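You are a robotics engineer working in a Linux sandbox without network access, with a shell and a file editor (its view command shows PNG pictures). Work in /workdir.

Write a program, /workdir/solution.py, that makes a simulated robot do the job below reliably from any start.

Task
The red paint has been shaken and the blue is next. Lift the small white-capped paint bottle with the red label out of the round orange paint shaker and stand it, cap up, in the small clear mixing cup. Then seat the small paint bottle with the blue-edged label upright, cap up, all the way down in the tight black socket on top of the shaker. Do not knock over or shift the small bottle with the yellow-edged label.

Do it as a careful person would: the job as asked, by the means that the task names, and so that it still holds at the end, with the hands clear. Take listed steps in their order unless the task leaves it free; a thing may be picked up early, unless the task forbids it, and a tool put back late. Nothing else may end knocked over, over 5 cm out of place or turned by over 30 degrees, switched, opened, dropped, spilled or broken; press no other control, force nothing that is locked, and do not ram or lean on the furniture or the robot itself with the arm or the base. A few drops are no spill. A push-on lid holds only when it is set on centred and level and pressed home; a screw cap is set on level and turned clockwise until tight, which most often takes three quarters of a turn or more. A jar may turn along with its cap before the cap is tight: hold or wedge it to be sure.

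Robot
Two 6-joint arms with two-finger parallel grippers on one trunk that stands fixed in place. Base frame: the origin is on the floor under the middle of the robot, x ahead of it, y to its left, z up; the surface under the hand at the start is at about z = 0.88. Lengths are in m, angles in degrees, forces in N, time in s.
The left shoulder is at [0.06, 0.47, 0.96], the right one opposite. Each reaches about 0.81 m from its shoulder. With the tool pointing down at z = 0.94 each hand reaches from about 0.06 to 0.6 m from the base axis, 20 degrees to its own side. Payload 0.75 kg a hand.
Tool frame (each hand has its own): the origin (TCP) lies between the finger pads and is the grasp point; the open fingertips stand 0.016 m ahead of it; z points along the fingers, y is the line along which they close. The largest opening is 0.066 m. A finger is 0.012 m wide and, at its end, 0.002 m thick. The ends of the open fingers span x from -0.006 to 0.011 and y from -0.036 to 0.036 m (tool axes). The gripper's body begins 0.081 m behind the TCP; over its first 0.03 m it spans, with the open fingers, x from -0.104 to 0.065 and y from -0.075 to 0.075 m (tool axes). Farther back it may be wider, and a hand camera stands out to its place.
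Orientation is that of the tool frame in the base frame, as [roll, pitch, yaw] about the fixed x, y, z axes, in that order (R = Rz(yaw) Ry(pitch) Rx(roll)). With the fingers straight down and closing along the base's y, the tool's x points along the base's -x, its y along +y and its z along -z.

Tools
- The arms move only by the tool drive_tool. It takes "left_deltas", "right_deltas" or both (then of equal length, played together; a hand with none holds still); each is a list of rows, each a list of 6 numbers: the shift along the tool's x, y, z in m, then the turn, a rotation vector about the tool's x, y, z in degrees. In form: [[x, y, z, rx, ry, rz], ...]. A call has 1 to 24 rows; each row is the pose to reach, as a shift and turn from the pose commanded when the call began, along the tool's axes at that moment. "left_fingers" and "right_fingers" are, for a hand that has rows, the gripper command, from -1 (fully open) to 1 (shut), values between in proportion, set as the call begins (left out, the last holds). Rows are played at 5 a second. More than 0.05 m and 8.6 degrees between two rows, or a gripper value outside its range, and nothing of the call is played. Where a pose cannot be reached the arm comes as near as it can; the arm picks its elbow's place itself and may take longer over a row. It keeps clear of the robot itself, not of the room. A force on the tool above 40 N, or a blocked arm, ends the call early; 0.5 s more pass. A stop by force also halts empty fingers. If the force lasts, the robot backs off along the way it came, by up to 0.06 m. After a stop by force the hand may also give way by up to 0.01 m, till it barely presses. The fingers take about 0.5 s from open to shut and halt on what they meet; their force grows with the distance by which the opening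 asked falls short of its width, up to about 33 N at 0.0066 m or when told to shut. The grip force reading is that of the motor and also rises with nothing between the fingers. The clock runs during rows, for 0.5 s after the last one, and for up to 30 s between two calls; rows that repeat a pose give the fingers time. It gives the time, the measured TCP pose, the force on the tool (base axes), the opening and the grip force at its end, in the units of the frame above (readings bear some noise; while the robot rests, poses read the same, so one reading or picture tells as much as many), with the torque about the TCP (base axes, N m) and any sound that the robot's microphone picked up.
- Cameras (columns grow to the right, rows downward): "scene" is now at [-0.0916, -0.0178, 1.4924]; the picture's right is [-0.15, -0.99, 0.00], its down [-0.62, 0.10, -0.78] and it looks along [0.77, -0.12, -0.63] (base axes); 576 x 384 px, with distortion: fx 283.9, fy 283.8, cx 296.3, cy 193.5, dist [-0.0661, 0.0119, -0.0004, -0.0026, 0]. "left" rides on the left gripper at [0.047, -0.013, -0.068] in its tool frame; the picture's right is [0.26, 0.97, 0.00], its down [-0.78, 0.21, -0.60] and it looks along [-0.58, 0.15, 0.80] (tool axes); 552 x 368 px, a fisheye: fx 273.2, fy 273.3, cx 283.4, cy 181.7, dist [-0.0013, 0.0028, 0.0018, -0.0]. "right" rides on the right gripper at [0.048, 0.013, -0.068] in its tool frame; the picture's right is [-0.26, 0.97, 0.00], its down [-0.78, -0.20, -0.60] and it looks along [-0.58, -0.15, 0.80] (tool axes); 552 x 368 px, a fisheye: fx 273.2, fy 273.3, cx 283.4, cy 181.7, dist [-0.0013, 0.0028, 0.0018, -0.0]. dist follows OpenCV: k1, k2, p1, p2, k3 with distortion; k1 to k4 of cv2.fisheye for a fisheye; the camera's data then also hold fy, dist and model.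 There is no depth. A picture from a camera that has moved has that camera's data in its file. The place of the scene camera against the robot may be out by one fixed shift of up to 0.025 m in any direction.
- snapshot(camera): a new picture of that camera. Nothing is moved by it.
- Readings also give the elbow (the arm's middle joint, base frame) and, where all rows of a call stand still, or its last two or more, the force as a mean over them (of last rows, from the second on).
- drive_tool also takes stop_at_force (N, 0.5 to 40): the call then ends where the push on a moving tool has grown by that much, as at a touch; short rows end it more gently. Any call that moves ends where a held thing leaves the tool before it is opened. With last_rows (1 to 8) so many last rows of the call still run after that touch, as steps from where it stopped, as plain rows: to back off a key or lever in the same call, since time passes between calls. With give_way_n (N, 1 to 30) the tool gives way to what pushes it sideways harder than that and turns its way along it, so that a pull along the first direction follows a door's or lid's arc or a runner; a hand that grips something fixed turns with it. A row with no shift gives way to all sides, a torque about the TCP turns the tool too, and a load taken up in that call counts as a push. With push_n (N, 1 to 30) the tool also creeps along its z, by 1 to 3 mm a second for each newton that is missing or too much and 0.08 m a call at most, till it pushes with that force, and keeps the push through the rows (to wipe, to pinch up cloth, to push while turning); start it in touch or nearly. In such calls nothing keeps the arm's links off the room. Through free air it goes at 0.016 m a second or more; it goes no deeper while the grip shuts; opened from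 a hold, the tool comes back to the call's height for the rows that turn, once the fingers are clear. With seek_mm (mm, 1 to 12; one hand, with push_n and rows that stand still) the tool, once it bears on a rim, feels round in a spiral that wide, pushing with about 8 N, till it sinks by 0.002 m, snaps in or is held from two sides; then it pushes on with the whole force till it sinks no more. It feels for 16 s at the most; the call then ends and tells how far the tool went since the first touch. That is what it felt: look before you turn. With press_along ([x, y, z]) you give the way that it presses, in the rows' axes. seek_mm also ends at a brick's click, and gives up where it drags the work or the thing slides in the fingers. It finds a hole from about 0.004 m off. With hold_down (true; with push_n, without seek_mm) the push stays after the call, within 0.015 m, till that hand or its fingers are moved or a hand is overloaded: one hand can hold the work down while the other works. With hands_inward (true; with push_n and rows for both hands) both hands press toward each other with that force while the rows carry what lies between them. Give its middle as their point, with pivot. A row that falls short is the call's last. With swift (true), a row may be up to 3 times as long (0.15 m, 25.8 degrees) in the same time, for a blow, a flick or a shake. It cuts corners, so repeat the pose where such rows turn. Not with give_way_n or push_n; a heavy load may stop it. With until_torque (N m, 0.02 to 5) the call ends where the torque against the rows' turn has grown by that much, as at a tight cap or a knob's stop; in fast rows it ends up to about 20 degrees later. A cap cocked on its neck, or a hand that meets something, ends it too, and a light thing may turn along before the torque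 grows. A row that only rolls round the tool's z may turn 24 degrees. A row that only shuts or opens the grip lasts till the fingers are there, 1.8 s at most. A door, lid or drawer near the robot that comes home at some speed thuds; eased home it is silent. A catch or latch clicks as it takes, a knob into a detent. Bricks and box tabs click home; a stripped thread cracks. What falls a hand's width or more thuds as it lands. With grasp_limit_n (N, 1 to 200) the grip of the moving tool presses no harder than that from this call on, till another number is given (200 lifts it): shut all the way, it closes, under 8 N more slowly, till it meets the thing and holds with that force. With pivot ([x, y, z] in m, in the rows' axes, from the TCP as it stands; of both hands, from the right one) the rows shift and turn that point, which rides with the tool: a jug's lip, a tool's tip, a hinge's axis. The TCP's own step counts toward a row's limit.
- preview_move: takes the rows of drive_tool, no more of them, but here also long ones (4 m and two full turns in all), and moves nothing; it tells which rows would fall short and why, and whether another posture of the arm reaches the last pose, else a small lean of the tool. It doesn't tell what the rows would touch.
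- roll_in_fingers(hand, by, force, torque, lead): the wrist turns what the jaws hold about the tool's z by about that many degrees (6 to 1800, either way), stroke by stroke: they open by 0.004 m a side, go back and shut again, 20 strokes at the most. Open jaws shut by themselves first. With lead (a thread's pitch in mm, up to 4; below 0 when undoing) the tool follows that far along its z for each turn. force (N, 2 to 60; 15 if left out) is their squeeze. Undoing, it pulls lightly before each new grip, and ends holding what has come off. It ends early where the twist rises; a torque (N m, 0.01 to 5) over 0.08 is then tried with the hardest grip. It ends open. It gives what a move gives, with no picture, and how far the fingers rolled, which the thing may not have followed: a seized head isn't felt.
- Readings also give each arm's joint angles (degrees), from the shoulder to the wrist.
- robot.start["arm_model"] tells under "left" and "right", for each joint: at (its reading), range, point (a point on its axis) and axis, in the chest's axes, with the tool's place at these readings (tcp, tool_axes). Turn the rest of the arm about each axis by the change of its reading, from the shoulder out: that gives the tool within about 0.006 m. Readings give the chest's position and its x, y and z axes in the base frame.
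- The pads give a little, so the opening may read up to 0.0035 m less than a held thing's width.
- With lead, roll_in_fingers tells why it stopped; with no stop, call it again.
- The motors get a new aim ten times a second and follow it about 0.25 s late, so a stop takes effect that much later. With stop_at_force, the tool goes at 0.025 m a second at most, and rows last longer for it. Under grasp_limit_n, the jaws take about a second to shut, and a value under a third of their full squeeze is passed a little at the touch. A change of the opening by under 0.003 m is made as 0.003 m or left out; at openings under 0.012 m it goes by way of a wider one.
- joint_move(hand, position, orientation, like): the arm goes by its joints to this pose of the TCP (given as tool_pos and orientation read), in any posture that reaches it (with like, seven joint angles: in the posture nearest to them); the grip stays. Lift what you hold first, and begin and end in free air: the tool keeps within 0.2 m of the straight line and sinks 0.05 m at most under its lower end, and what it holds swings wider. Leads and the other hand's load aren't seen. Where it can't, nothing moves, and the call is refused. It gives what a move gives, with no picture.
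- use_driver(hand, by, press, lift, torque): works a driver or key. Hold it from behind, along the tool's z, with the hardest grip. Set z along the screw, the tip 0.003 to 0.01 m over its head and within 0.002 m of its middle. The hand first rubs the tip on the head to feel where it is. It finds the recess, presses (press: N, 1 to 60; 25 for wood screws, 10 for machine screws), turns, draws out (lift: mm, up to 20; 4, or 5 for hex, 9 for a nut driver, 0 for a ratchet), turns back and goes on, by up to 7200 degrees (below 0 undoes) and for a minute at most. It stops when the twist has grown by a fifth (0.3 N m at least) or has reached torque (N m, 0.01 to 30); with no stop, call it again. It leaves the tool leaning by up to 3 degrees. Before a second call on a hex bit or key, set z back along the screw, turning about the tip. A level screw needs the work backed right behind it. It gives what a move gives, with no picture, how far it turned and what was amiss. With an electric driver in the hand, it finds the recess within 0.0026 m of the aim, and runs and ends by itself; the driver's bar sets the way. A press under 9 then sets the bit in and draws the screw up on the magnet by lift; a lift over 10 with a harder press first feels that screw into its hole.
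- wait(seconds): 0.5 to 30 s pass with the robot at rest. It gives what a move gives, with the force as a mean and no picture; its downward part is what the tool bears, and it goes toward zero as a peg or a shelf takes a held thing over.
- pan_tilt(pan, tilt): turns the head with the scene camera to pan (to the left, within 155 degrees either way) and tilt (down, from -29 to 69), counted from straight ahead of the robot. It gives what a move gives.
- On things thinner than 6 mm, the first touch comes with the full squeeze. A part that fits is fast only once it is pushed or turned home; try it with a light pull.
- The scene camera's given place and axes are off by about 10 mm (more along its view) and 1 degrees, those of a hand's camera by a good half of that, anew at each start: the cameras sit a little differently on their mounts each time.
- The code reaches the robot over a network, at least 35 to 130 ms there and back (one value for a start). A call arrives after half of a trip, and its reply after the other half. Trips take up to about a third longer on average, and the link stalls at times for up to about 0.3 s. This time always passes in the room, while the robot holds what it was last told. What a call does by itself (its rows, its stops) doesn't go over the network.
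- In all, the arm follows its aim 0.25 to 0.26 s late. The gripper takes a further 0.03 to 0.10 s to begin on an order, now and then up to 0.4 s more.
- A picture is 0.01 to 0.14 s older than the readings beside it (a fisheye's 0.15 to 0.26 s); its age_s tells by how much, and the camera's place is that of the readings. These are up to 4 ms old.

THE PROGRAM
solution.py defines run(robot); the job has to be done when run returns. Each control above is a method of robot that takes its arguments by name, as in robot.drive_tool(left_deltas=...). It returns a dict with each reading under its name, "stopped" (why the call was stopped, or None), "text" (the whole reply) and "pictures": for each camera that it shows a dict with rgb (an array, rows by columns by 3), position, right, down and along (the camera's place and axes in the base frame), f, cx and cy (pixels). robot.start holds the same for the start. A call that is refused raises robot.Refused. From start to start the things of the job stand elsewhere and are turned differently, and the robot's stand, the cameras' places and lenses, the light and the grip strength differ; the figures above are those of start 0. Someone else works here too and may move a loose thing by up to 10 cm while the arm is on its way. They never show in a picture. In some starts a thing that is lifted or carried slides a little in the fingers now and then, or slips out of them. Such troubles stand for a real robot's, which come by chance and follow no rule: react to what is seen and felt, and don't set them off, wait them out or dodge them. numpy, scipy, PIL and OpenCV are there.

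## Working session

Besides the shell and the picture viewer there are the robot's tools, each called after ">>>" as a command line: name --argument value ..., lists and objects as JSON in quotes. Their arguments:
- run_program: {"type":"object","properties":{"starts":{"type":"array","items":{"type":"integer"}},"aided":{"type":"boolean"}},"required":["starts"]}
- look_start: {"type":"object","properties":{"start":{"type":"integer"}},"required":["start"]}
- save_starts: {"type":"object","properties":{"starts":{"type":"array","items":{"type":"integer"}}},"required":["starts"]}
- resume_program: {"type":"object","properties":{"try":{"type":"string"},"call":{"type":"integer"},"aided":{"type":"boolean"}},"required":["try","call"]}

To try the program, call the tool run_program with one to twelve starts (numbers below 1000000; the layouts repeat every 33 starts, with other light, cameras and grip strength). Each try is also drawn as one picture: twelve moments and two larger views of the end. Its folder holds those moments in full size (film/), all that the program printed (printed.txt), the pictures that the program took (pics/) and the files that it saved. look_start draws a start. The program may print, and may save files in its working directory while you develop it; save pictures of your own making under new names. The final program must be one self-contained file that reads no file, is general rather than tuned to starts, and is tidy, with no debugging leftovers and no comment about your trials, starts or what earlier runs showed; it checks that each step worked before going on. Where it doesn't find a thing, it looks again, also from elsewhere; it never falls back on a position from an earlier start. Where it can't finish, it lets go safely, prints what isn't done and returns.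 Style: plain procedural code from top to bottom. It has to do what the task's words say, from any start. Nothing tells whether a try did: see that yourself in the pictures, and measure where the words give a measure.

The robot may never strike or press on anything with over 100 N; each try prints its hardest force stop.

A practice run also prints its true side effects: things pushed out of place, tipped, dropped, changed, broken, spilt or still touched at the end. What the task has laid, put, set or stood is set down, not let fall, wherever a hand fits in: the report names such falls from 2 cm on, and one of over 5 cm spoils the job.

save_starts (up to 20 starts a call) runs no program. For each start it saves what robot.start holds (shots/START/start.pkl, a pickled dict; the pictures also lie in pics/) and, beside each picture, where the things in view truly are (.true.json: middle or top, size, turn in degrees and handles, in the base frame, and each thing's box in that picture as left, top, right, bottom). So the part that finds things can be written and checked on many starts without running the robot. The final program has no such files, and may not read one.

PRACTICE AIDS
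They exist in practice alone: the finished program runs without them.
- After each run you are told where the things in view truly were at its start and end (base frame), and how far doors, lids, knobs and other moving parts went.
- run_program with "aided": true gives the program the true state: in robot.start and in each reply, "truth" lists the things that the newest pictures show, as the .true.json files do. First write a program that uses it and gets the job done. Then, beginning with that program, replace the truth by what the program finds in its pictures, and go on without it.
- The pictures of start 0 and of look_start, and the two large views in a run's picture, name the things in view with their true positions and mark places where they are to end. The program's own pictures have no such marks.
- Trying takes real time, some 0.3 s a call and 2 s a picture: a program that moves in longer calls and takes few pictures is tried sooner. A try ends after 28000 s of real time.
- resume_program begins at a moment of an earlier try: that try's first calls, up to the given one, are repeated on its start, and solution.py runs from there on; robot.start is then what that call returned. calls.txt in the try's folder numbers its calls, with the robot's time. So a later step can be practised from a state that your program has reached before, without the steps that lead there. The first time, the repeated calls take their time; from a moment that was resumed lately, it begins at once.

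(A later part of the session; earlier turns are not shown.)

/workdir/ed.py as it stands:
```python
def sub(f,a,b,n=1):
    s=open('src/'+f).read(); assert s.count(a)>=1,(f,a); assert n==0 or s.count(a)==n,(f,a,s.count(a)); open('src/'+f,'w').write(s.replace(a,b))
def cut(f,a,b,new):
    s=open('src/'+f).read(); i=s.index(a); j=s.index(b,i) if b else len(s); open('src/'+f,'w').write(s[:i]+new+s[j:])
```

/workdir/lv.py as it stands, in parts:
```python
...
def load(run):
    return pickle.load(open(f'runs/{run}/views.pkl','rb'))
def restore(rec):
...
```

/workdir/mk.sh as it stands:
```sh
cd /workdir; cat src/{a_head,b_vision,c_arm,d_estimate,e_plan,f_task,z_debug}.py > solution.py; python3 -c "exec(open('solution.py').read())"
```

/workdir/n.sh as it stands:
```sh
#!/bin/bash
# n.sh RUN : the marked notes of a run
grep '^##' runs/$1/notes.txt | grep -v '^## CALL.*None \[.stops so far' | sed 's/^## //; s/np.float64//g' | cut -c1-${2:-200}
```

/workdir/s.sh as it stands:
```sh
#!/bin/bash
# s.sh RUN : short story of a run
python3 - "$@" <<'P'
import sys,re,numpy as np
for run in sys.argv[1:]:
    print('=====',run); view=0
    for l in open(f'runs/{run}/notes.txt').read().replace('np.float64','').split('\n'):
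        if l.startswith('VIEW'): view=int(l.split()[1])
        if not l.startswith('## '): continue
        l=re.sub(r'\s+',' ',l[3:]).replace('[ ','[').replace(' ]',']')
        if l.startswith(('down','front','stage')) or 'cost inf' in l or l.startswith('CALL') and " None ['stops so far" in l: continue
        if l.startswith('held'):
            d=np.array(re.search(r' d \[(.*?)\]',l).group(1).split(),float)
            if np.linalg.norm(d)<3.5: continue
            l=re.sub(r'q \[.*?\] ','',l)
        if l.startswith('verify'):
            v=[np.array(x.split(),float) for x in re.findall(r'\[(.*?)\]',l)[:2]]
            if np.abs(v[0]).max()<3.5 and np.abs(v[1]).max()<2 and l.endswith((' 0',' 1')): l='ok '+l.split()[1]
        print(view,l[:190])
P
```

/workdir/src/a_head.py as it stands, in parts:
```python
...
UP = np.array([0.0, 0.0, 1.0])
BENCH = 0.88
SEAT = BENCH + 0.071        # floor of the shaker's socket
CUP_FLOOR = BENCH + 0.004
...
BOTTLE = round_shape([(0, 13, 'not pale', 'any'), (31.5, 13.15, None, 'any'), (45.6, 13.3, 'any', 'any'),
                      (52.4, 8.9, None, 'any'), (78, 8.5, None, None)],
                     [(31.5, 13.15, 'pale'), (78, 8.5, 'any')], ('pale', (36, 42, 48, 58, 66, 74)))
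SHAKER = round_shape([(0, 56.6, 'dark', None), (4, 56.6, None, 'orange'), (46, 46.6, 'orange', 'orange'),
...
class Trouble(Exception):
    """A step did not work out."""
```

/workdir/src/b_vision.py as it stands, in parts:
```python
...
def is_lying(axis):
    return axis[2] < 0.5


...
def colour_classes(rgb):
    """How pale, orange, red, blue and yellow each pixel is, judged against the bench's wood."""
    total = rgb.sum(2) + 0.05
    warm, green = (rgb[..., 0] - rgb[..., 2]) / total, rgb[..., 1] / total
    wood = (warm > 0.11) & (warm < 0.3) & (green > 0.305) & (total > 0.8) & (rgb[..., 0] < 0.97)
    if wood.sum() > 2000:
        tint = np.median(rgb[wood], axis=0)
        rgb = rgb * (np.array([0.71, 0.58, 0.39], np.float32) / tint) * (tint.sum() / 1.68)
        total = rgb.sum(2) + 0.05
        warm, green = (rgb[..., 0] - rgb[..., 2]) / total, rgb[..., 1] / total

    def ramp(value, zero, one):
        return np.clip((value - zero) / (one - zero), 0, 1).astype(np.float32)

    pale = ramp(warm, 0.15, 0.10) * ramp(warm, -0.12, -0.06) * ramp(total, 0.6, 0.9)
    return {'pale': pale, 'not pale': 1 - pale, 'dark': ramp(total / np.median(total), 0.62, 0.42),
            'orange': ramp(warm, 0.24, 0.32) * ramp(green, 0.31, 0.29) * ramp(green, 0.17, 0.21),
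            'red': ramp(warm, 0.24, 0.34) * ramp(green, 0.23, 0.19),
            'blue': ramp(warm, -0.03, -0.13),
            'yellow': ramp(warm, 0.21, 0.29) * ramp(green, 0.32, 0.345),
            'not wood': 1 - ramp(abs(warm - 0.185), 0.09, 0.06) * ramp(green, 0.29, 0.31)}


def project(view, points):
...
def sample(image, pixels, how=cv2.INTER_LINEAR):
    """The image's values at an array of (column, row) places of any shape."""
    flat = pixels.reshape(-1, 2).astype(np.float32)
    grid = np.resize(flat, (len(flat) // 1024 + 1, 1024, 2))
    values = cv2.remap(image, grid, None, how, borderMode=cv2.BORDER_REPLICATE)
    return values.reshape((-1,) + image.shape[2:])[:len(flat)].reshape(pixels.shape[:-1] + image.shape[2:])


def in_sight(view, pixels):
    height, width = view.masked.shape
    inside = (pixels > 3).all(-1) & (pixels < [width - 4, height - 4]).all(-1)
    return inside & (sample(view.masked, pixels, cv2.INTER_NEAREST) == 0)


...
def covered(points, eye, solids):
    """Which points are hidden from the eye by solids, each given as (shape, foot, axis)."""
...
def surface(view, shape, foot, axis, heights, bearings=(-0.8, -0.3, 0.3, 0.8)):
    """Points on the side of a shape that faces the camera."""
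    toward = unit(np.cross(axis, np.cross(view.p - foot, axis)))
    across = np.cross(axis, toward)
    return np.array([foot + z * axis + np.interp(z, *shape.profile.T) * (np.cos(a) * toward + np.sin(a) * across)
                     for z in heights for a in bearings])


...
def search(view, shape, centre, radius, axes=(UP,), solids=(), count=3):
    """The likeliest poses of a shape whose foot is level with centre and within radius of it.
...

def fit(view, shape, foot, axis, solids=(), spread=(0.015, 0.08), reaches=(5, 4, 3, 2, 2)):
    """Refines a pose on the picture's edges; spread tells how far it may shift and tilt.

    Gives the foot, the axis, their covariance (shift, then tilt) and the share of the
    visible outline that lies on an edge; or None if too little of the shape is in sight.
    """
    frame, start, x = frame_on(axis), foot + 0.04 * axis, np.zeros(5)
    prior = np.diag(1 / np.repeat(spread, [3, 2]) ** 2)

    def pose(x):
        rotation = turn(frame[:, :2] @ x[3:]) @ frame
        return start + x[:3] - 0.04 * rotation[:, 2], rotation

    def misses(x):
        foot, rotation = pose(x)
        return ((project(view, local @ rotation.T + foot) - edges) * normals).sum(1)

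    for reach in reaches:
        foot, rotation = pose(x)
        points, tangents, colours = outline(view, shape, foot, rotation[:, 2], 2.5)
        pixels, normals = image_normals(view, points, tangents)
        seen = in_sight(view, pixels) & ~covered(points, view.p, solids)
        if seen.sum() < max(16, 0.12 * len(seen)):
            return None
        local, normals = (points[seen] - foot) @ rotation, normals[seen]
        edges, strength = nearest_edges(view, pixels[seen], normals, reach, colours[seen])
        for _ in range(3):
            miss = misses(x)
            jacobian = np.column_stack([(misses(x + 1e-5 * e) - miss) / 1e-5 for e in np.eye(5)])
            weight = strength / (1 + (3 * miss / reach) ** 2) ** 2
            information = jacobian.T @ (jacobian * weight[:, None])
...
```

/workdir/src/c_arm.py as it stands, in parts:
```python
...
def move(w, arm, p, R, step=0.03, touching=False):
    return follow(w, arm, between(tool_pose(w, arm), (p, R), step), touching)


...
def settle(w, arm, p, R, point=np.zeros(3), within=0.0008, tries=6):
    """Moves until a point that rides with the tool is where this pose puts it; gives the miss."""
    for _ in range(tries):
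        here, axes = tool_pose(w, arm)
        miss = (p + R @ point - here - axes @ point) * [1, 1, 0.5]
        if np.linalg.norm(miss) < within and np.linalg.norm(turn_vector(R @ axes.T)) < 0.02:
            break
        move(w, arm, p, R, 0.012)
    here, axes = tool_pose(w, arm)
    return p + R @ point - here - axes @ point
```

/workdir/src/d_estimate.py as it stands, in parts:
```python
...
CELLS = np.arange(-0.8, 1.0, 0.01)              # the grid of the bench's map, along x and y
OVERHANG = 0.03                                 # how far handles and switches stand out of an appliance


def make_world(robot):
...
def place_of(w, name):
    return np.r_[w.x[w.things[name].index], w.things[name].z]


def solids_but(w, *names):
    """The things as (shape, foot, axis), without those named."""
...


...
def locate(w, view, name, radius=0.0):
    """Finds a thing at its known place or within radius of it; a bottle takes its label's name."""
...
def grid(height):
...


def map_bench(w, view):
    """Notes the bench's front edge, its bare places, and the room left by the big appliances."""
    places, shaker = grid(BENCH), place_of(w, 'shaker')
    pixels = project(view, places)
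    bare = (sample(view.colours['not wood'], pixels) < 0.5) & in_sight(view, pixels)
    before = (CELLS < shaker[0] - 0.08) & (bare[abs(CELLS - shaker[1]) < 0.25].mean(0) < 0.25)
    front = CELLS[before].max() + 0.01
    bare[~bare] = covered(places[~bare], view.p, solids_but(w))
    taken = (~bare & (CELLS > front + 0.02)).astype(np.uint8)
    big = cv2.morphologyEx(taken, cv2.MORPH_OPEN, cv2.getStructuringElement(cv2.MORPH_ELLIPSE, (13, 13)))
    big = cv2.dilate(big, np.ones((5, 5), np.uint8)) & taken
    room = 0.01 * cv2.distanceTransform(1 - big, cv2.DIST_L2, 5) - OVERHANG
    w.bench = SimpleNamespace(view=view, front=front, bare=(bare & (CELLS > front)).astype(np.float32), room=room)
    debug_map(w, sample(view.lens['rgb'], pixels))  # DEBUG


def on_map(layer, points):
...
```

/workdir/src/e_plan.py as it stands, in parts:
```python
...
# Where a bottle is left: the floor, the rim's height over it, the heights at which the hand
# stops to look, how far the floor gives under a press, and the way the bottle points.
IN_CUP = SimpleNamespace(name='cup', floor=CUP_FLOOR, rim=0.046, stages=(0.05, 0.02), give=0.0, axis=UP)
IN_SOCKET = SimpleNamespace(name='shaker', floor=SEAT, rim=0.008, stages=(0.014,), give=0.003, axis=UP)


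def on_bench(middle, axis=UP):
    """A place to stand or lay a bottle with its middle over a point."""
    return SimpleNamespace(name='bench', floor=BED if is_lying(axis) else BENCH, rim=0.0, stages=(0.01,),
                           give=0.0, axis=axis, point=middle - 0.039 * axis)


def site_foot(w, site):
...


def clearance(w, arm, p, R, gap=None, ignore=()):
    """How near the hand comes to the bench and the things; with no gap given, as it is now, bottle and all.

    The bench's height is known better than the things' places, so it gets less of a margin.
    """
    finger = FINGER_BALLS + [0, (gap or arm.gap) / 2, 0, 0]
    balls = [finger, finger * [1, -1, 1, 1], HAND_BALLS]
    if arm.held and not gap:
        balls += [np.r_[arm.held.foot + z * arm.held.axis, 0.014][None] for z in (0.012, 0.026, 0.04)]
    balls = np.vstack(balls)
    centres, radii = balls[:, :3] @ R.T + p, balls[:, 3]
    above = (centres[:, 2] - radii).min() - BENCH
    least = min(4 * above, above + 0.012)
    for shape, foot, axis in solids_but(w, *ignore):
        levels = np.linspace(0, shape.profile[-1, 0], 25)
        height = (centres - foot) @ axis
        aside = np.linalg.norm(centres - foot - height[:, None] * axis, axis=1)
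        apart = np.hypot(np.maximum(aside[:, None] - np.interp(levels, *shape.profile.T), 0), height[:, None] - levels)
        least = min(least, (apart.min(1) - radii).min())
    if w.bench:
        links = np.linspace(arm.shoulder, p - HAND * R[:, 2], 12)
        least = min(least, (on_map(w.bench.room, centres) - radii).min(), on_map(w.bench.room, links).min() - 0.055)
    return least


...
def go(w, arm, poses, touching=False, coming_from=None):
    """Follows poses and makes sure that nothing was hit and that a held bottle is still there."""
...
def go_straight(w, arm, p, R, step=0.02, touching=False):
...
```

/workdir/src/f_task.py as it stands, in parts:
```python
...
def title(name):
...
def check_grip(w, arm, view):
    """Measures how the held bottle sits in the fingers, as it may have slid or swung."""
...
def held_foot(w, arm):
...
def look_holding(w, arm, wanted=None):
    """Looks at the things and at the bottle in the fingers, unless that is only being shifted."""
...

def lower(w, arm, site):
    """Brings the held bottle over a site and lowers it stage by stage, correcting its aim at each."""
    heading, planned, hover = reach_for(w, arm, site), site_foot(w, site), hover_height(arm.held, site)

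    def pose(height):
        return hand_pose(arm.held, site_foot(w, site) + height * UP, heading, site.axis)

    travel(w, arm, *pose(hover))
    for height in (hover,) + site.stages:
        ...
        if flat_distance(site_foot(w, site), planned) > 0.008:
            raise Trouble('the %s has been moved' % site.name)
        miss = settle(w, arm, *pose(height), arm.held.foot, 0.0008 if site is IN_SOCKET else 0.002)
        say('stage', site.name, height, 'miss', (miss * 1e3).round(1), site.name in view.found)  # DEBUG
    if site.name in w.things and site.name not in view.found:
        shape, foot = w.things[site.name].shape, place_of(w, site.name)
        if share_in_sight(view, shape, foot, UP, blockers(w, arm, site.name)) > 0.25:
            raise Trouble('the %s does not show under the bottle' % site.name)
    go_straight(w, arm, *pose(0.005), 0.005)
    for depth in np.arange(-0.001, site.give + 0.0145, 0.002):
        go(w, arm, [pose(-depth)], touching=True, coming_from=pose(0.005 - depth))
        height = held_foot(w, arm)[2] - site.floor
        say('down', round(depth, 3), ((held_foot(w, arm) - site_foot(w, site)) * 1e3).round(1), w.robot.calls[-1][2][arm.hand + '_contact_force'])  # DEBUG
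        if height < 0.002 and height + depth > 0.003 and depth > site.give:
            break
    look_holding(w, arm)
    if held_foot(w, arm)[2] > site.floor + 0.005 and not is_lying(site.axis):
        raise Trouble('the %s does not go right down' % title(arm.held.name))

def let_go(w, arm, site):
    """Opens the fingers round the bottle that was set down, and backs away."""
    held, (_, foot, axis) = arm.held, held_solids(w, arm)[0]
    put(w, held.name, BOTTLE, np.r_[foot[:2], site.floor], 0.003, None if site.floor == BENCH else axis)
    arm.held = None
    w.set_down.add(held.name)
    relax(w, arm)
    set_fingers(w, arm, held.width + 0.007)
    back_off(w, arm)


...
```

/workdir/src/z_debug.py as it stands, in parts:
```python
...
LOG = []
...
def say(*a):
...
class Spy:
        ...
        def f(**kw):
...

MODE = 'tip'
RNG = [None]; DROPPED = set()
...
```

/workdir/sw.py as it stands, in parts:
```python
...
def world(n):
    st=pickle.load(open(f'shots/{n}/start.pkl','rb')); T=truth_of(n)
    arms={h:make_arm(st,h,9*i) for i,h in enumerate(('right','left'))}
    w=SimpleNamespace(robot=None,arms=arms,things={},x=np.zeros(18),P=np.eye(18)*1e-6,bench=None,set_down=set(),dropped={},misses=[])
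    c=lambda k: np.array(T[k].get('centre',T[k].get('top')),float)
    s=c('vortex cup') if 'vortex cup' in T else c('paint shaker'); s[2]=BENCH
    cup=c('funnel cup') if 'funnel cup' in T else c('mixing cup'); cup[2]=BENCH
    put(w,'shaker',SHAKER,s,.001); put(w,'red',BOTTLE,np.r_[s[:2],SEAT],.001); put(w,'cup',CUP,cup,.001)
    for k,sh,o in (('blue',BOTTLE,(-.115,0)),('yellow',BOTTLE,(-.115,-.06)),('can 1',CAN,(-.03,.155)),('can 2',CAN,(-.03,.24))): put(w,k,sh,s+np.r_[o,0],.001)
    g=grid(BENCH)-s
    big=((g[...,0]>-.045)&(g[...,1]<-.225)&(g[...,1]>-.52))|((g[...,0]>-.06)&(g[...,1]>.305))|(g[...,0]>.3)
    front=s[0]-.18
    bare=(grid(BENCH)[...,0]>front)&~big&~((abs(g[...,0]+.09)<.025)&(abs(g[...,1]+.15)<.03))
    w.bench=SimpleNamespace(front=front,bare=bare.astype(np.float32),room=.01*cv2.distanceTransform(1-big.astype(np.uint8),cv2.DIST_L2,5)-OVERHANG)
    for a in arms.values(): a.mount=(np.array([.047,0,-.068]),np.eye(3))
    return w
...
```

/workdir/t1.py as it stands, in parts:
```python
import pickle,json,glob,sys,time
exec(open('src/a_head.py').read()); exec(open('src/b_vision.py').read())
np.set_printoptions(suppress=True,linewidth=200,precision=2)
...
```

View /workdir/v/m.png

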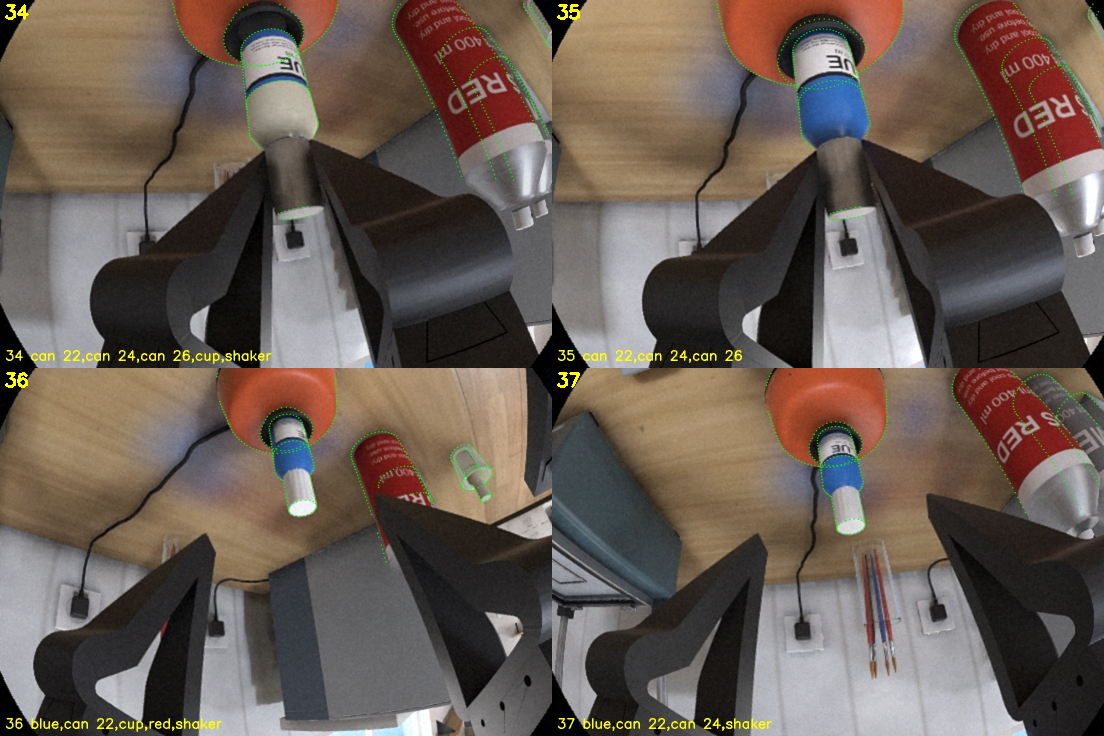

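```bash
cd /workdir && export OMP_NUM_THREADS=1 OPENBLAS_NUM_THREADS=1 && cp -r src old/src_016 && python3 - <<'E'
from ed import *
# --- mixed paint
sub('a_head.py', "('pale', (36, 42, 48, 58, 66, 74)))", "('pale or blue', (36, 42, 48, 58, 66, 74)))")
sub('b_vision.py', """    return {'pale': pale, 'not pale': 1 - pale, 'dark': ramp(total / np.median(total), 0.62, 0.42),
            'orange': ramp(warm, 0.24, 0.32) * ramp(green, 0.31, 0.29) * ramp(green, 0.17, 0.21),
            'red': ramp(warm, 0.24, 0.34) * ramp(green, 0.23, 0.19),
            'blue': ramp(warm, -0.03, -0.13),
""", """    return {'pale': pale, 'not pale': 1 - pale, 'pale or blue': np.maximum(pale, ramp(warm, -0.2, -0.3)),
            'dark': ramp(total / np.median(total), 0.62, 0.42),
            'orange': ramp(warm, 0.24, 0.32) * ramp(green, 0.31, 0.29) * ramp(green, 0.17, 0.21),
            'red': ramp(warm, 0.24, 0.34) * ramp(green, 0.23, 0.19),
            'blue': ramp(warm, -0.03, -0.13),
""")
sub('b_vision.py', """    prior = np.diag(1 / np.repeat(spread, [3, 2]) ** 2)

    def pose(x):""", """    prior = np.diag(1 / np.repeat(spread, [3, 2]) ** 2)
    mixed = shape is BOTTLE and is_mixed(view, foot, axis)

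    def pose(x):""")
sub('b_vision.py', """        seen = in_sight(view, pixels) & ~covered(points, view.p, solids)
        if seen.sum() < max(16""", """        seen = in_sight(view, pixels) & ~covered(points, view.p, solids) & ~(mixed & (colours == 'pale'))
        if seen.sum() < max(16""")
sub('b_vision.py', """def fit(view, shape""", """def is_mixed(view, foot, axis):
    \"\"\"Whether a bottle is blue above its label: pressing the socket right down runs the shaker.\"\"\"
    return sample(view.colours['blue'], project(view, surface(view, BOTTLE, foot, axis, (0.039, 0.045)))).mean() > 0.6


def fit(view, shape""")
# --- settle stops
sub('c_arm.py', """        move(w, arm, p, R, 0.012)
    here, axes""", """        if move(w, arm, p, R, 0.012):
            raise Trouble('the %s hand has run into something' % arm.hand)
    here, axes""")
# --- low obstacles
sub('d_estimate.py', """    w.bench = SimpleNamespace(view=view, front=front, bare=(bare & (CELLS > front)).astype(np.float32), room=room)""",
"""    low = 0.01 * cv2.distanceTransform(1 - cv2.morphologyEx(taken, cv2.MORPH_OPEN, np.ones((3, 3))), cv2.DIST_L2, 5)
    w.bench = SimpleNamespace(view=view, front=front, bare=(bare & (CELLS > front)).astype(np.float32),
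                              room=room, low=low)""")
sub('d_estimate.py', '''"""Notes the bench's front edge, its bare places, and the room left by the big appliances."""''',
 '''"""Notes the bench's front edge, its bare places, and the room left by the big appliances and the low things."""''')
sub('d_estimate.py', """OVERHANG = 0.03                                 # how far handles and switches stand out of an appliance
""", """OVERHANG = 0.03                                 # how far handles and switches stand out of an appliance
CLUTTER = 0.025                                 # the height of the small things that have no model
""")
sub('e_plan.py', """    The bench's height is known better than the things' places, so it gets less of a margin.
""", """    The bench's height is known better than the things' places, so it gets less of a margin.
    A low thing on the map may be only a stain, so it never quite bars the way.
""")
sub('e_plan.py', """        least = min(least, (on_map(w.bench.room, centres) - radii).min(), on_map(w.bench.room, links).min() - 0.055)
""", """        low = np.hypot(on_map(w.bench.low, centres), np.maximum(centres[:, 2] - BENCH - CLUTTER, 0)) - radii
        least = min(least, (on_map(w.bench.room, centres) - radii).min(), on_map(w.bench.room, links).min() - 0.055,
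                    max(0.003, 2 * low.min()))
""")
# --- seating
cut('f_task.py', "    go_straight(w, arm, *pose(0.005), 0.005)\n", "def let_go", """    go_straight(w, arm, *pose(0.007), 0.005)
    for _ in range(2):
        for height in np.arange(0.003, -site.give - 0.0145, -0.0015):
            go(w, arm, [pose(height)], touching=True, coming_from=pose(height + 0.005))
            reached = held_foot(w, arm)[2] - site.floor
            say('down', round(height, 4), ((held_foot(w, arm) - site_foot(w, site)) * 1e3).round(1), w.robot.calls[-1][2][arm.hand + '_contact_force'])  # DEBUG
            if reached < SEATED or reached < 0.002 and reached - height > 0.003 + site.give:
                break
        look_holding(w, arm)
        if held_foot(w, arm)[2] < site.floor + site.slack or is_lying(site.axis):
            return
    raise Trouble('the %s does not go right down' % title(arm.held.name))


""")
sub('e_plan.py', """# stops to look, how far the floor gives under a press, and the way the bottle points.
IN_CUP = SimpleNamespace(name='cup', floor=CUP_FLOOR, rim=0.046, stages=(0.05, 0.02), give=0.0, axis=UP)
IN_SOCKET = SimpleNamespace(name='shaker', floor=SEAT, rim=0.008, stages=(0.014,), give=0.003, axis=UP)
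""", """# stops to look, how far the floor gives under a press, how far over the floor the bottle may
# seem to be when it is let go, and the way it points.
IN_CUP = SimpleNamespace(name='cup', floor=CUP_FLOOR, rim=0.046, stages=(0.05, 0.02), give=0.0, slack=0.005, axis=UP)
IN_SOCKET = SimpleNamespace(name='shaker', floor=SEAT, rim=0.008, stages=(0.014,), give=0.003, slack=0.002, axis=UP)
""")
sub('e_plan.py', "give=0.0, axis=axis, point", "give=0.0, slack=0.005, axis=axis, point")
sub('f_task.py', "def lower(w, arm, site):", "SEATED = -0.001  # DEBUG\ndef lower(w, arm, site):")
sub('z_debug.py', "MODE = 'tip'", "MODE = ''")
s=open('sw.py').read()
s=s.replace("w.bench=SimpleNamespace(front=front,","w.bench=SimpleNamespace(low=.01*cv2.distanceTransform((bare|(grid(BENCH)[...,0]<front)).astype(np.uint8),cv2.DIST_L2,5),front=front,")
open('sw.py','w').write(s)
E
bash mk.sh && cat > t5.py <<'E'
from lv import *
for run in ('014_start1','014_start25'):
    recs=load(run)
    for i in (34,35,36,37):
        w,view=restore(recs[i-1]); LOG.clear()
        arm=view.arm
        if arm.held:
            check_grip(w,arm,view); print(run,i,LOG[-1][:150])
        else:
            for n in ('shaker','blue'): locate(w,view,n)
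            print(run,i,[l for l in LOG if 'blue' in l], (place_of(w,'blue')-place_of(w,'shaker')).round(4), w.things['blue'].axis.round(3))
            print('   search',[(round(s,2),f.round(3)) for s,f,a in search(view,BOTTLE,place_of(w,'blue'),0.02,solids=solids_but(w,'blue'))])
E
python3 t5.py
```

```text
014_start1 34 ## held [36.8 -0.4 59.5] d [-0.1 -0.  -0. ] [55.   0.4] q [0.91] world [ 0.532  -0.0994  0.9665] [-0.1 -0.3] 
014_start1 35 ## held [37.  -0.8 59.9] d [ 0.2 -0.3  0.4] [53.2  0.7] q [0.84 0.6  0.53 0.83 0.83] world [ 0.5353 -0.0991  0.9464] [0.9 0.8] 
014_start1 36 ['direct blue (np.float64(0.88), np.float64(0.67))'] [0.0015 0.0022 0.0691] [0.002 0.006 1.   ]
   search [(np.float64(0.93), array([ 0.534, -0.098,  0.949]))]
014_start1 37 ['direct blue (np.float64(0.84), np.float64(0.67))'] [0.0019 0.0009 0.0694] [ 0.01 -0.    1.  ]
   search [(np.float64(0.99), array([ 0.535, -0.1  ,  0.949])), (np.float64(0.42), array([ 0.515, -0.102,  0.949]))]
014_start25 34 ## held [46.9 -0.4 56.6] d [ 0. -0. -0.] [47.   0.3] q [0.91] world [ 0.5356 -0.0494  0.964 ] [0.2 0.2] 
014_start25 35 ## held [53.7 -0.2 52.5] d [ 6.8  0.3 -4.2] [35.7 -0.6] q [0.68 0.91 0.71 0.72 0.87] world [ 0.5339 -0.0516  0.9463] [8.2 6.2] 
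014_start25 36 ['direct blue (np.float64(0.92), np.float64(0.68))'] [ 0.0007 -0.0001  0.0692] [0.026 0.001 1.   ]
   search [(np.float64(0.91), array([ 0.539, -0.049,  0.949]))]
014_start25 37 ['direct blue (np.float64(0.85), np.float64(0.67))'] [0.0012 0.0002 0.0692] [0.009 0.017 1.   ]
   search [(np.float64(0.86), array([ 0.539, -0.048,  0.949]))]
```

```bash
cd /workdir && sed -i 's/^SEATED = -0.001  # DEBUG/SEATED = 0.0045; IN_SOCKET.slack = 0.007; IN_CUP.slack = 0.007  # DEBUG/' src/f_task.py && bash mk.sh && grep -n SEATED solution.py
```

```text
1396:SEATED = 0.0045; IN_SOCKET.slack = 0.007; IN_CUP.slack = 0.007  # DEBUG
1423:            if reached < SEATED or reached < 0.002 and reached - height > 0.003 + site.give:
```

>>> run_program --starts '[14,15]' --aided true

```text
start 14: the program ran to its end; ended at 184 s after 117 calls; force stops 0; side effects: none; picture: runs/017_start14/film.png
truly, at the start (base frame, m): paint bottle middle [0.53, -0.1, 0.988], turned 90.0 degrees; funnel cup top [0.42, 0.008, 0.884], turned -63.0 degrees; paint bottle middle [0.415, -0.1, 0.917], turned -90.0 degrees; vortex cup top [0.53, -0.1, 0.951], turned -90.0 degrees; paint bottle middle [0.415, -0.16, 0.917], turned -90.0 degrees; red paint can nozzle middle [0.5, 0.055, 1.07], slid to -0.0 (shut 0.0, open 0.003); paint bottle cap middle [0.415, -0.16, 0.946], turned -90.0 degrees; primer can nozzle middle [0.5, 0.14, 1.07], slid to -0.0 (shut 0.0, open 0.003); paint bottle cap middle [0.415, -0.1, 0.946], turned -90.0 degrees; spray booth power switch middle [0.463, 0.255, 1.242], turned to -9.0 degrees (shut -9.0, open 9.0); red paint can middle [0.5, 0.055, 0.97], turned -90.0 degrees; mixing cup middle [0.42, 0.008, 0.905], turned -63.0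 degrees; primer can middle [0.5, 0.14, 0.97], turned -90.0 degrees; soap mould pattern middle [0.44, -0.25, 0.891], turned -90.0 degrees; paint bottle cap middle [0.53, -0.1, 1.017], turned 90.0 degrees; paint shaker cup middle [0.53, -0.1, 0.952], slid to -0.0 (shut 0.0, open 0.004)
truly, at the end (base frame, m): paint bottle middle [0.42, 0.008, 0.921], turned 105.0 degrees; funnel cup top [0.42, 0.008, 0.884], turned -63.0 degrees; paint bottle middle [0.53, -0.1, 0.988], turned -128.0 degrees; vortex cup top [0.53, -0.1, 0.951], turned -90.0 degrees; paint bottle middle [0.415, -0.16, 0.917], turned -90.0 degrees; spray booth power switch middle [0.463, 0.255, 1.242], turned to -9.0 degrees (shut -9.0, open 9.0); vacuum former power switch middle [0.481, -0.38, 0.93], turned to -9.0 degrees (shut -9.0, open 9.0); paint bottle cap middle [0.415, -0.16, 0.946], turned -90.0 degrees; soap mould pattern middle [0.44, -0.25, 0.891], turned -90.0 degrees; vacuum former vacuum switch middle [0.481, -0.56, 0.93], turned to -9.0 degrees (shut -9.0, open 9.0); vacuum former frame middle [0.575, -0.47, 0.999], slid to -0.0 (shut 0.0, open 0.195); primer can nozzle middle [0.5, 0.14, 1.07], slid to -0.0 (shut 0.0, open 0.003); vacuum former clamp ring middle [0.602, -0.498, 1.006], turned to -0.0 degrees (shut 0.0, open 92.0); vacuum former middle [0.62, -0.47, 1.085], turned -90.0 degrees; desk sign blank middle [0.59, 0.45, 0.954], turned -90.0 degrees; primer can middle [0.5, 0.14, 0.97], turned -90.0 degrees
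truly, parts that move: red paint can nozzle slides from 0 (shut) to 3 (open) mm: -0 at the start, -0 to -0 on the way, -0 at the end; primer can nozzle slides from 0 (shut) to 3 (open) mm: -0 at the start, -0 to -0 on the way, -0 at the end; spray booth power switch turns from -9 (shut) to 9 (open) degrees: -9 at the start, -9 to -9 on the way, -9 at the end; paint shaker cup slides from 0 (shut) to 4 (open) mm: -0 at the start, -0 to 0.4 on the way, -0 at the end; vacuum former power switch turns from -9 (shut) to 9 (open) degrees: -9 at the start, -9 to -9 on the way, -9 at the end; vacuum former vacuum switch turns from -9 (shut) to 9 (open) degrees: -9 at the start, -9 to -9 on the way, -9 at the end; vacuum former frame slides from 0 (shut) to 195 (open) mm: -0 at the start, -0 to -0 on the way, -0 at the end; vacuum former clamp ring turns from 0 (shut) to 92 (open) degrees: -0 at the start, -0 to -0 on the way, -0 at the end

start 15: the program ran to its end; ended at 170 s after 120 calls; force stops 0; side effects: none; picture: runs/017_start15/film.png
truly, at the start (base frame, m): paint bottle middle [0.48, -0.1, 0.988], turned 90.0 degrees; funnel cup top [0.356, -0.039, 0.884], turned 150.0 degrees; paint bottle middle [0.365, -0.1, 0.917], turned -90.0 degrees; vortex cup top [0.48, -0.1, 0.951], turned -90.0 degrees; paint bottle middle [0.365, -0.16, 0.917], turned -90.0 degrees; paint bottle cap middle [0.365, -0.16, 0.946], turned -90.0 degrees; paint bottle cap middle [0.365, -0.1, 0.946], turned -90.0 degrees; paint bottle cap middle [0.48, -0.1, 1.017], turned 90.0 degrees; spray booth power switch middle [0.413, 0.255, 1.242], turned to -9.0 degrees (shut -9.0, open 9.0); soap mould pattern middle [0.39, -0.25, 0.891], turned -90.0 degrees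; paint shaker cup middle [0.48, -0.1, 0.952], slid to -0.0 (shut 0.0, open 0.004); mixing cup middle [0.356, -0.039, 0.905], turned 150.0 degrees; red paint can nozzle middle [0.45, 0.055, 1.07], slid to -0.0 (shut 0.0, open 0.003); paint shaker middle [0.48, -0.1, 0.911], turned -90.0 degrees; vacuum former power switch middle [0.431, -0.38, 0.93], turned to -9.0 degrees (shut -9.0, open 9.0); desk sign blank middle [0.54, 0.45, 0.954], turned -90.0 degrees
truly, at the end (base frame, m): paint bottle middle [0.355, -0.038, 0.921], turned 124.0 degrees; funnel cup top [0.356, -0.039, 0.884], turned 150.0 degrees; paint bottle middle [0.48, -0.1, 0.988], turned -118.0 degrees; vortex cup top [0.48, -0.1, 0.951], turned -90.0 degrees; paint bottle middle [0.365, -0.16, 0.917], turned -90.0 degrees; spray booth power switch middle [0.413, 0.255, 1.242], turned to -9.0 degrees (shut -9.0, open 9.0); vacuum former power switch middle [0.431, -0.38, 0.93], turned to -9.0 degrees (shut -9.0, open 9.0); vacuum former vacuum switch middle [0.431, -0.56, 0.93], turned to -9.0 degrees (shut -9.0, open 9.0); soap mould pattern middle [0.39, -0.25, 0.891], turned -90.0 degrees; paint bottle cap middle [0.365, -0.16, 0.946], turned -90.0 degrees; vacuum former frame middle [0.525, -0.47, 0.999], slid to -0.0 (shut 0.0, open 0.195); primer can nozzle middle [0.45, 0.14, 1.07], slid to -0.0 (shut 0.0, open 0.003); vacuum former clamp ring middle [0.552, -0.498, 1.006], turned to -0.0 degrees (shut 0.0, open 92.0); vacuum former middle [0.57, -0.47, 1.085], turned -90.0 degrees; desk sign blank middle [0.54, 0.45, 0.954], turned -90.0 degrees; styrene sheet middle [0.57, -0.47, 1.29], turned -90.0 degrees
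truly, parts that move: spray booth power switch turns from -9 (shut) to 9 (open) degrees: -9 at the start, -9 to -9 on the way, -9 at the end; paint shaker cup slides from 0 (shut) to 4 (open) mm: -0 at the start, -0 to 0.1 on the way, -0 at the end; red paint can nozzle slides from 0 (shut) to 3 (open) mm: -0 at the start, -0 to -0 on the way, -0 at the end; vacuum former power switch turns from -9 (shut) to 9 (open) degrees: -9 at the start, -9 to -9 on the way, -9 at the end; spray booth turntable turns from 0 (shut) to 360 (open) degrees: 0 at the start, 0 to 0 on the way, 0 at the end; vacuum former vacuum switch turns from -9 (shut) to 9 (open) degrees: -9 at the start, -9 to -9 on the way, -9 at the end; vacuum former frame slides from 0 (shut) to 195 (open) mm: -0 at the start, -0 to -0 on the way, -0 at the end; primer can nozzle slides from 0 (shut) to 3 (open) mm: -0 at the start, -0 to -0 on the way, -0 at the end
```

```bash
cd /workdir && for r in 017_start14 017_start15; do echo == $r; ./n.sh $r 160 | grep -A8 'stage shaker 0.014' | head -18; done; ./s.sh 017_start14 017_start15
```

```text
== 017_start14
stage shaker 0.014 miss [-0.  -0.6 -0. ] True
down 0.003 [-0.  -0.7  2.8] [9.7, 8.3, 6.4]
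held [39.   0.9 59.9] d [ 0.4  0.1 -0.4] [54.4 -1. ] q [0.98] world [ 0.5338 -0.1066  0.9539] [0.6 0.3] TRUE [0.53, -0.1, 0.99] tilt 1
verify blue [-0.1 -0.4  1.5] [-0.7 -0.7] TRUE [0.53, -0.1, 0.988] tilt 0
verify blue [-0.1 -0.4  1. ] [-1.   0.1] TRUE [0.53, -0.1, 0.988] tilt 0
== 017_start15
stage shaker 0.014 miss [2.3 0.9 1.5] True
down 0.003 [-0.3  1.1  5.3] [10.2, 8.9, 7.2]
down 0.0015 [-0.6  1.2  3.1] [9.8, 7.9, 6.0]
held [31.4  0.1 64. ] d [ 0.9  0.2 -0.3] [61.3 -0.3] q [1.] world [ 0.4898 -0.1027  0.9543] [1.1 0.4] TRUE [0.48, -0.099, 0.992] tilt 0
verify blue [-0.3 -0.6  0.4] [-0.4  0.1] TRUE [0.48, -0.1, 0.988] tilt 0
verify blue [-0.3 -0.7 -0.4] [0.5 0.6] TRUE [0.48, -0.1, 0.988] tilt 0
===== 017_start14
4 plan red right cost 0.1 of 16 1 pitch 58 hang 0.071 swing 0 from [0.532 -0.106 0.951] [0. 0. 1.] to cup [0.42 0. 0.88] [0. 0. 1.]
7 pick red miss [0.3 0.3 1.1] gap 0.0156 shifted [-0.1 -0.8 -0.2] TRUE [0.53, -0.101, 0.988] tilt 0 [0.534 -0.106 0.988]
14 ok red
15 ok red
17 plan blue right cost 1.2 of 28 1 pitch 55 hang 0.071 swing 30 from [0.419 -0.105 0.88] [0. 0. 1.] to shaker [0.53 -0.11 0.95] [0. 0. 1.]
20 pick blue miss [0.1 -0.5 -0.4] gap 0.0159 shifted [1.7 -0.3 0.8] TRUE [0.417, -0.1, 0.917] tilt 0 [0.419 -0.105 0.917]
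25 ok blue
26 ok blue
===== 017_start15
4 plan red right cost 0.3 of 21 1 pitch 65 hang 0.072 swing 0 from [0.489 -0.104 0.951] [0. 0. 1.] to cup [0.36 -0.04 0.88] [0. 0. 1.]
7 pick red miss [-0.1 0.4 1.5] gap 0.0157 shifted [0.3 -0.1 0.2] TRUE [0.48, -0.1, 0.988] tilt 1 [0.491 -0.103 0.988]
14 ok red
15 ok red
17 plan blue right cost 0.5 of 29 1 pitch 63 hang 0.071 swing 20 from [0.376 -0.103 0.88] [0. 0. 1.] to shaker [0.49 -0.1 0.95] [0. 0. 1.]
20 pick blue miss [-0.5 0.7 0.2] gap 0.0157 shifted [-0.1 0.3 0.1] TRUE [0.366, -0.1, 0.917] tilt 0 [0.376 -0.103 0.917]
25 ok blue
26 ok blue
```

```bash
cd /workdir && python3 - <<'E'
from ed import *
cut('f_task.py', "SEATED = 0.0045", "def lower", "")
sub('f_task.py', "np.arange(0.003, -site.give - 0.0145, -0.0015)", "np.arange(0.003, -0.016, -0.0015)")
sub('f_task.py', "if reached < SEATED or reached < 0.002 and reached - height > 0.003 + site.give:", "if reached < 0 or reached < 0.002 and reached - height > 0.004:")
sub('f_task.py', "site.floor + site.slack or", "site.floor + 0.004 or")
cut('e_plan.py', "# stops to look, how far", "\n\ndef on_bench", """# stops to look, and the way the bottle points.
IN_CUP = SimpleNamespace(name='cup', floor=CUP_FLOOR, rim=0.046, stages=(0.05, 0.02), axis=UP)
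IN_SOCKET = SimpleNamespace(name='shaker', floor=SEAT, rim=0.008, stages=(0.014,), axis=UP)
""")
sub('e_plan.py', "give=0.0, slack=0.005, axis=axis, point", "axis=axis, point")
sub('z_debug.py', "MODE = ''", "MODE = 'move'")
E
bash mk.sh; grep -n "give\b\|slack" solution.py
```

```text
(no output)
```

>>> run_program --starts '[18,22,23]' --aided true

```text
start 18: the program ran to its end; ended at 220 s after 138 calls; force stops 0; side effects: none; picture: runs/018_start18/film.png
truly, at the start (base frame, m): paint bottle middle [0.48, -0.05, 0.988], turned 90.0 degrees; funnel cup top [0.356, 0.135, 0.884], turned -21.0 degrees; paint bottle middle [0.365, -0.05, 0.917], turned -90.0 degrees; vortex cup top [0.48, -0.05, 0.951], turned -90.0 degrees; paint bottle middle [0.365, -0.11, 0.917], turned -90.0 degrees; red paint can nozzle middle [0.45, 0.105, 1.07], slid to -0.0 (shut 0.0, open 0.003); primer can nozzle middle [0.45, 0.19, 1.07], slid to -0.0 (shut 0.0, open 0.003); paint bottle cap middle [0.365, -0.11, 0.946], turned -90.0 degrees; paint bottle cap middle [0.365, -0.05, 0.946], turned -90.0 degrees; red paint can middle [0.45, 0.105, 0.97], turned -90.0 degrees; mixing cup middle [0.356, 0.135, 0.905], turned -21.0 degrees; paint bottle cap middle [0.48, -0.05, 1.017], turned 90.0 degrees; primer can middle [0.45, 0.19, 0.97], turned -90.0 degrees; spray booth power switch middle [0.413, 0.305, 1.242], turned to -9.0 degrees (shut -9.0, open 9.0); soap mould pattern middle [0.39, -0.2, 0.891], turned -90.0 degrees; paint shaker cup middle [0.48, -0.05, 0.952], slid to -0.0 (shut 0.0, open 0.004)
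truly, at the end (base frame, m): paint bottle middle [0.356, 0.136, 0.921], turned 113.0 degrees; funnel cup top [0.356, 0.135, 0.884], turned -21.0 degrees; paint bottle middle [0.48, -0.05, 0.988], turned -118.0 degrees; vortex cup top [0.48, -0.05, 0.951], turned -90.0 degrees; paint bottle middle [0.365, -0.11, 0.917], turned -90.0 degrees; spray booth power switch middle [0.413, 0.305, 1.242], turned to -9.0 degrees (shut -9.0, open 9.0); vacuum former power switch middle [0.431, -0.33, 0.93], turned to -9.0 degrees (shut -9.0, open 9.0); vacuum former vacuum switch middle [0.431, -0.51, 0.93], turned to -9.0 degrees (shut -9.0, open 9.0); primer can nozzle middle [0.45, 0.19, 1.07], slid to -0.0 (shut 0.0, open 0.003); vacuum former frame middle [0.525, -0.42, 0.999], slid to -0.0 (shut 0.0, open 0.195); paint bottle cap middle [0.356, 0.135, 0.95], turned 113.0 degrees; vacuum former clamp ring middle [0.552, -0.448, 1.006], turned to -0.0 degrees (shut 0.0, open 92.0); vacuum former middle [0.57, -0.42, 1.085], turned -90.0 degrees; soap mould pattern middle [0.39, -0.2, 0.891], turned -90.0 degrees; primer can middle [0.45, 0.19, 0.97], turned -90.0 degrees; styrene sheet middle [0.57, -0.42, 1.29], turned -90.0 degrees
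truly, parts that move: red paint can nozzle slides from 0 (shut) to 3 (open) mm: -0 at the start, -0 to -0 on the way, -0 at the end; primer can nozzle slides from 0 (shut) to 3 (open) mm: -0 at the start, -0 to -0 on the way, -0 at the end; spray booth power switch turns from -9 (shut) to 9 (open) degrees: -9 at the start, -9 to -9 on the way, -9 at the end; paint shaker cup slides from 0 (shut) to 4 (open) mm: -0 at the start, -0 to 1.5 on the way, -0 at the end; vacuum former power switch turns from -9 (shut) to 9 (open) degrees: -9 at the start, -9 to -9 on the way, -9 at the end; vacuum former frame slides from 0 (shut) to 195 (open) mm: -0 at the start, -0 to -0 on the way, -0 at the end; vacuum former clamp ring turns from 0 (shut) to 92 (open) degrees: -0 at the start, -0 to -0 on the way, -0 at the end; vacuum former vacuum switch turns from -9 (shut) to 9 (open) degrees: -9 at the start, -9 to -9 on the way, -9 at the end
Setback: the blue bottle is not where it was

start 22: the program ran to its end; ended at 224 s after 142 calls; force stops 0; side effects: none; picture: runs/018_start22/film.png
truly, at the start (base frame, m): paint bottle middle [0.48, -0.1, 0.988], turned 90.0 degrees; funnel cup top [0.358, -0.002, 0.884], turned -84.0 degrees; paint bottle middle [0.365, -0.1, 0.917], turned -90.0 degrees; vortex cup top [0.48, -0.1, 0.951], turned -90.0 degrees; paint bottle middle [0.365, -0.16, 0.917], turned -90.0 degrees; paint bottle cap middle [0.365, -0.16, 0.946], turned -90.0 degrees; paint bottle cap middle [0.365, -0.1, 0.946], turned -90.0 degrees; paint bottle cap middle [0.48, -0.1, 1.017], turned 90.0 degrees; spray booth power switch middle [0.413, 0.255, 1.242], turned to -9.0 degrees (shut -9.0, open 9.0); soap mould pattern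 middle [0.39, -0.25, 0.891], turned -90.0 degrees; paint shaker cup middle [0.48, -0.1, 0.952], slid to -0.0 (shut 0.0, open 0.004); red paint can nozzle middle [0.45, 0.055, 1.07], slid to -0.0 (shut 0.0, open 0.003); mixing cup middle [0.358, -0.002, 0.905], turned -84.0 degrees; paint shaker middle [0.48, -0.1, 0.911], turned -90.0 degrees; vacuum former power switch middle [0.431, -0.38, 0.93], turned to -9.0 degrees (shut -9.0, open 9.0); desk sign blank middle [0.54, 0.45, 0.954], turned -90.0 degrees
truly, at the end (base frame, m): paint bottle middle [0.359, -0.003, 0.921], turned 107.0 degrees; funnel cup top [0.358, -0.002, 0.884], turned -84.0 degrees; paint bottle middle [0.48, -0.1, 0.988], turned -118.0 degrees; vortex cup top [0.48, -0.1, 0.951], turned -90.0 degrees; paint bottle middle [0.365, -0.16, 0.917], turned -90.0 degrees; spray booth power switch middle [0.413, 0.255, 1.242], turned to -9.0 degrees (shut -9.0, open 9.0); vacuum former power switch middle [0.431, -0.38, 0.93], turned to -9.0 degrees (shut -9.0, open 9.0); vacuum former vacuum switch middle [0.431, -0.56, 0.93], turned to -9.0 degrees (shut -9.0, open 9.0); soap mould pattern middle [0.39, -0.25, 0.891], turned -90.0 degrees; paint bottle cap middle [0.365, -0.16, 0.946], turned -90.0 degrees; vacuum former frame middle [0.525, -0.47, 0.999], slid to -0.0 (shut 0.0, open 0.195); primer can nozzle middle [0.45, 0.14, 1.07], slid to -0.0 (shut 0.0, open 0.003); vacuum former clamp ring middle [0.552, -0.498, 1.006], turned to -0.0 degrees (shut 0.0, open 92.0); vacuum former middle [0.57, -0.47, 1.085], turned -90.0 degrees; desk sign blank middle [0.54, 0.45, 0.954], turned -90.0 degrees; styrene sheet middle [0.57, -0.47, 1.29], turned -90.0 degrees
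truly, parts that move: spray booth power switch turns from -9 (shut) to 9 (open) degrees: -9 at the start, -9 to -9 on the way, -9 at the end; paint shaker cup slides from 0 (shut) to 4 (open) mm: -0 at the start, -0 to 1.8 on the way, -0 at the end; red paint can nozzle slides from 0 (shut) to 3 (open) mm: -0 at the start, -0 to -0 on the way, -0 at the end; vacuum former power switch turns from -9 (shut) to 9 (open) degrees: -9 at the start, -9 to -9 on the way, -9 at the end; spray booth turntable turns from 0 (shut) to 360 (open) degrees: 0 at the start, 0 to 0 on the way, 0 at the end; vacuum former vacuum switch turns from -9 (shut) to 9 (open) degrees: -9 at the start, -9 to -9 on the way, -9 at the end; vacuum former frame slides from 0 (shut) to 195 (open) mm: -0 at the start, -0 to -0 on the way, -0 at the end; primer can nozzle slides from 0 (shut) to 3 (open) mm: -0 at the start, -0 to -0 on the way, -0 at the end
Setback: the blue bottle is not where it was

start 23: the program ran to its end; ended at 206 s after 143 calls; force stops 0; side effects: none; picture: runs/018_start23/film.png
truly, at the start (base frame, m): paint bottle middle [0.48, -0.15, 0.988], turned 90.0 degrees; funnel cup top [0.347, 0.015, 0.884], turned -136.0 degrees; paint bottle middle [0.365, -0.15, 0.917], turned -90.0 degrees; vortex cup top [0.48, -0.15, 0.951], turned -90.0 degrees; paint bottle middle [0.365, -0.21, 0.917], turned -90.0 degrees; paint bottle cap middle [0.365, -0.21, 0.946], turned -90.0 degrees; paint bottle cap middle [0.365, -0.15, 0.946], turned -90.0 degrees; paint bottle cap middle [0.48, -0.15, 1.017], turned 90.0 degrees; spray booth power switch middle [0.412, 0.205, 1.242], turned to -9.0 degrees (shut -9.0, open 9.0); red paint can nozzle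 middle [0.45, 0.005, 1.07], slid to -0.0 (shut 0.0, open 0.003); paint shaker cup middle [0.48, -0.15, 0.952], slid to -0.0 (shut 0.0, open 0.004); soap mould pattern middle [0.39, -0.3, 0.891], turned -90.0 degrees; desk sign blank middle [0.54, 0.4, 0.954], turned -90.0 degrees; paint shaker middle [0.48, -0.15, 0.911], turned -90.0 degrees; vacuum former power switch middle [0.431, -0.43, 0.93], turned to -9.0 degrees (shut -9.0, open 9.0); red paint can middle [0.45, 0.005, 0.97], turned -90.0 degrees
truly, at the end (base frame, m): paint bottle middle [0.349, 0.019, 0.921], turned 111.0 degrees; funnel cup top [0.347, 0.015, 0.884], turned -136.0 degrees; paint bottle middle [0.48, -0.15, 0.988], turned -118.0 degrees; vortex cup top [0.48, -0.15, 0.951], turned -90.0 degrees; paint bottle middle [0.365, -0.21, 0.917], turned -90.0 degrees; spray booth power switch middle [0.412, 0.205, 1.242], turned to -9.0 degrees (shut -9.0, open 9.0); vacuum former power switch middle [0.431, -0.43, 0.93], turned to -9.0 degrees (shut -9.0, open 9.0); paint bottle cap middle [0.365, -0.21, 0.946], turned -90.0 degrees; soap mould pattern middle [0.39, -0.3, 0.891], turned -90.0 degrees; vacuum former frame middle [0.525, -0.52, 0.999], slid to -0.0 (shut 0.0, open 0.195); vacuum former vacuum switch middle [0.431, -0.61, 0.93], turned to -9.0 degrees (shut -9.0, open 9.0); desk sign blank middle [0.54, 0.4, 0.954], turned -90.0 degrees; vacuum former middle [0.57, -0.52, 1.085], turned -90.0 degrees; vacuum former clamp ring middle [0.552, -0.548, 1.006], turned to -0.0 degrees (shut 0.0, open 92.0); paint bottle cap middle [0.48, -0.15, 1.017], turned -118.0 degrees; styrene sheet middle [0.57, -0.52, 1.29], turned -90.0 degrees
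truly, parts that move: spray booth power switch turns from -9 (shut) to 9 (open) degrees: -9 at the start, -9 to -9 on the way, -9 at the end; red paint can nozzle slides from 0 (shut) to 3 (open) mm: -0 at the start, -0 to -0 on the way, -0 at the end; paint shaker cup slides from 0 (shut) to 4 (open) mm: -0 at the start, -0 to 3.2 on the way, -0 at the end; vacuum former power switch turns from -9 (shut) to 9 (open) degrees: -9 at the start, -9 to -9 on the way, -9 at the end; spray booth turntable turns from 0 (shut) to 360 (open) degrees: 0 at the start, 0 to 0 on the way, 0 at the end; vacuum former frame slides from 0 (shut) to 195 (open) mm: -0 at the start, -0 to -0 on the way, -0 at the end; vacuum former vacuum switch turns from -9 (shut) to 9 (open) degrees: -9 at the start, -9 to -9 on the way, -9 at the end; vacuum former clamp ring turns from 0 (shut) to 92 (open) degrees: -0 at the start, -0 to -0 on the way, -0 at the end
Setback: the blue bottle is not where it was
```

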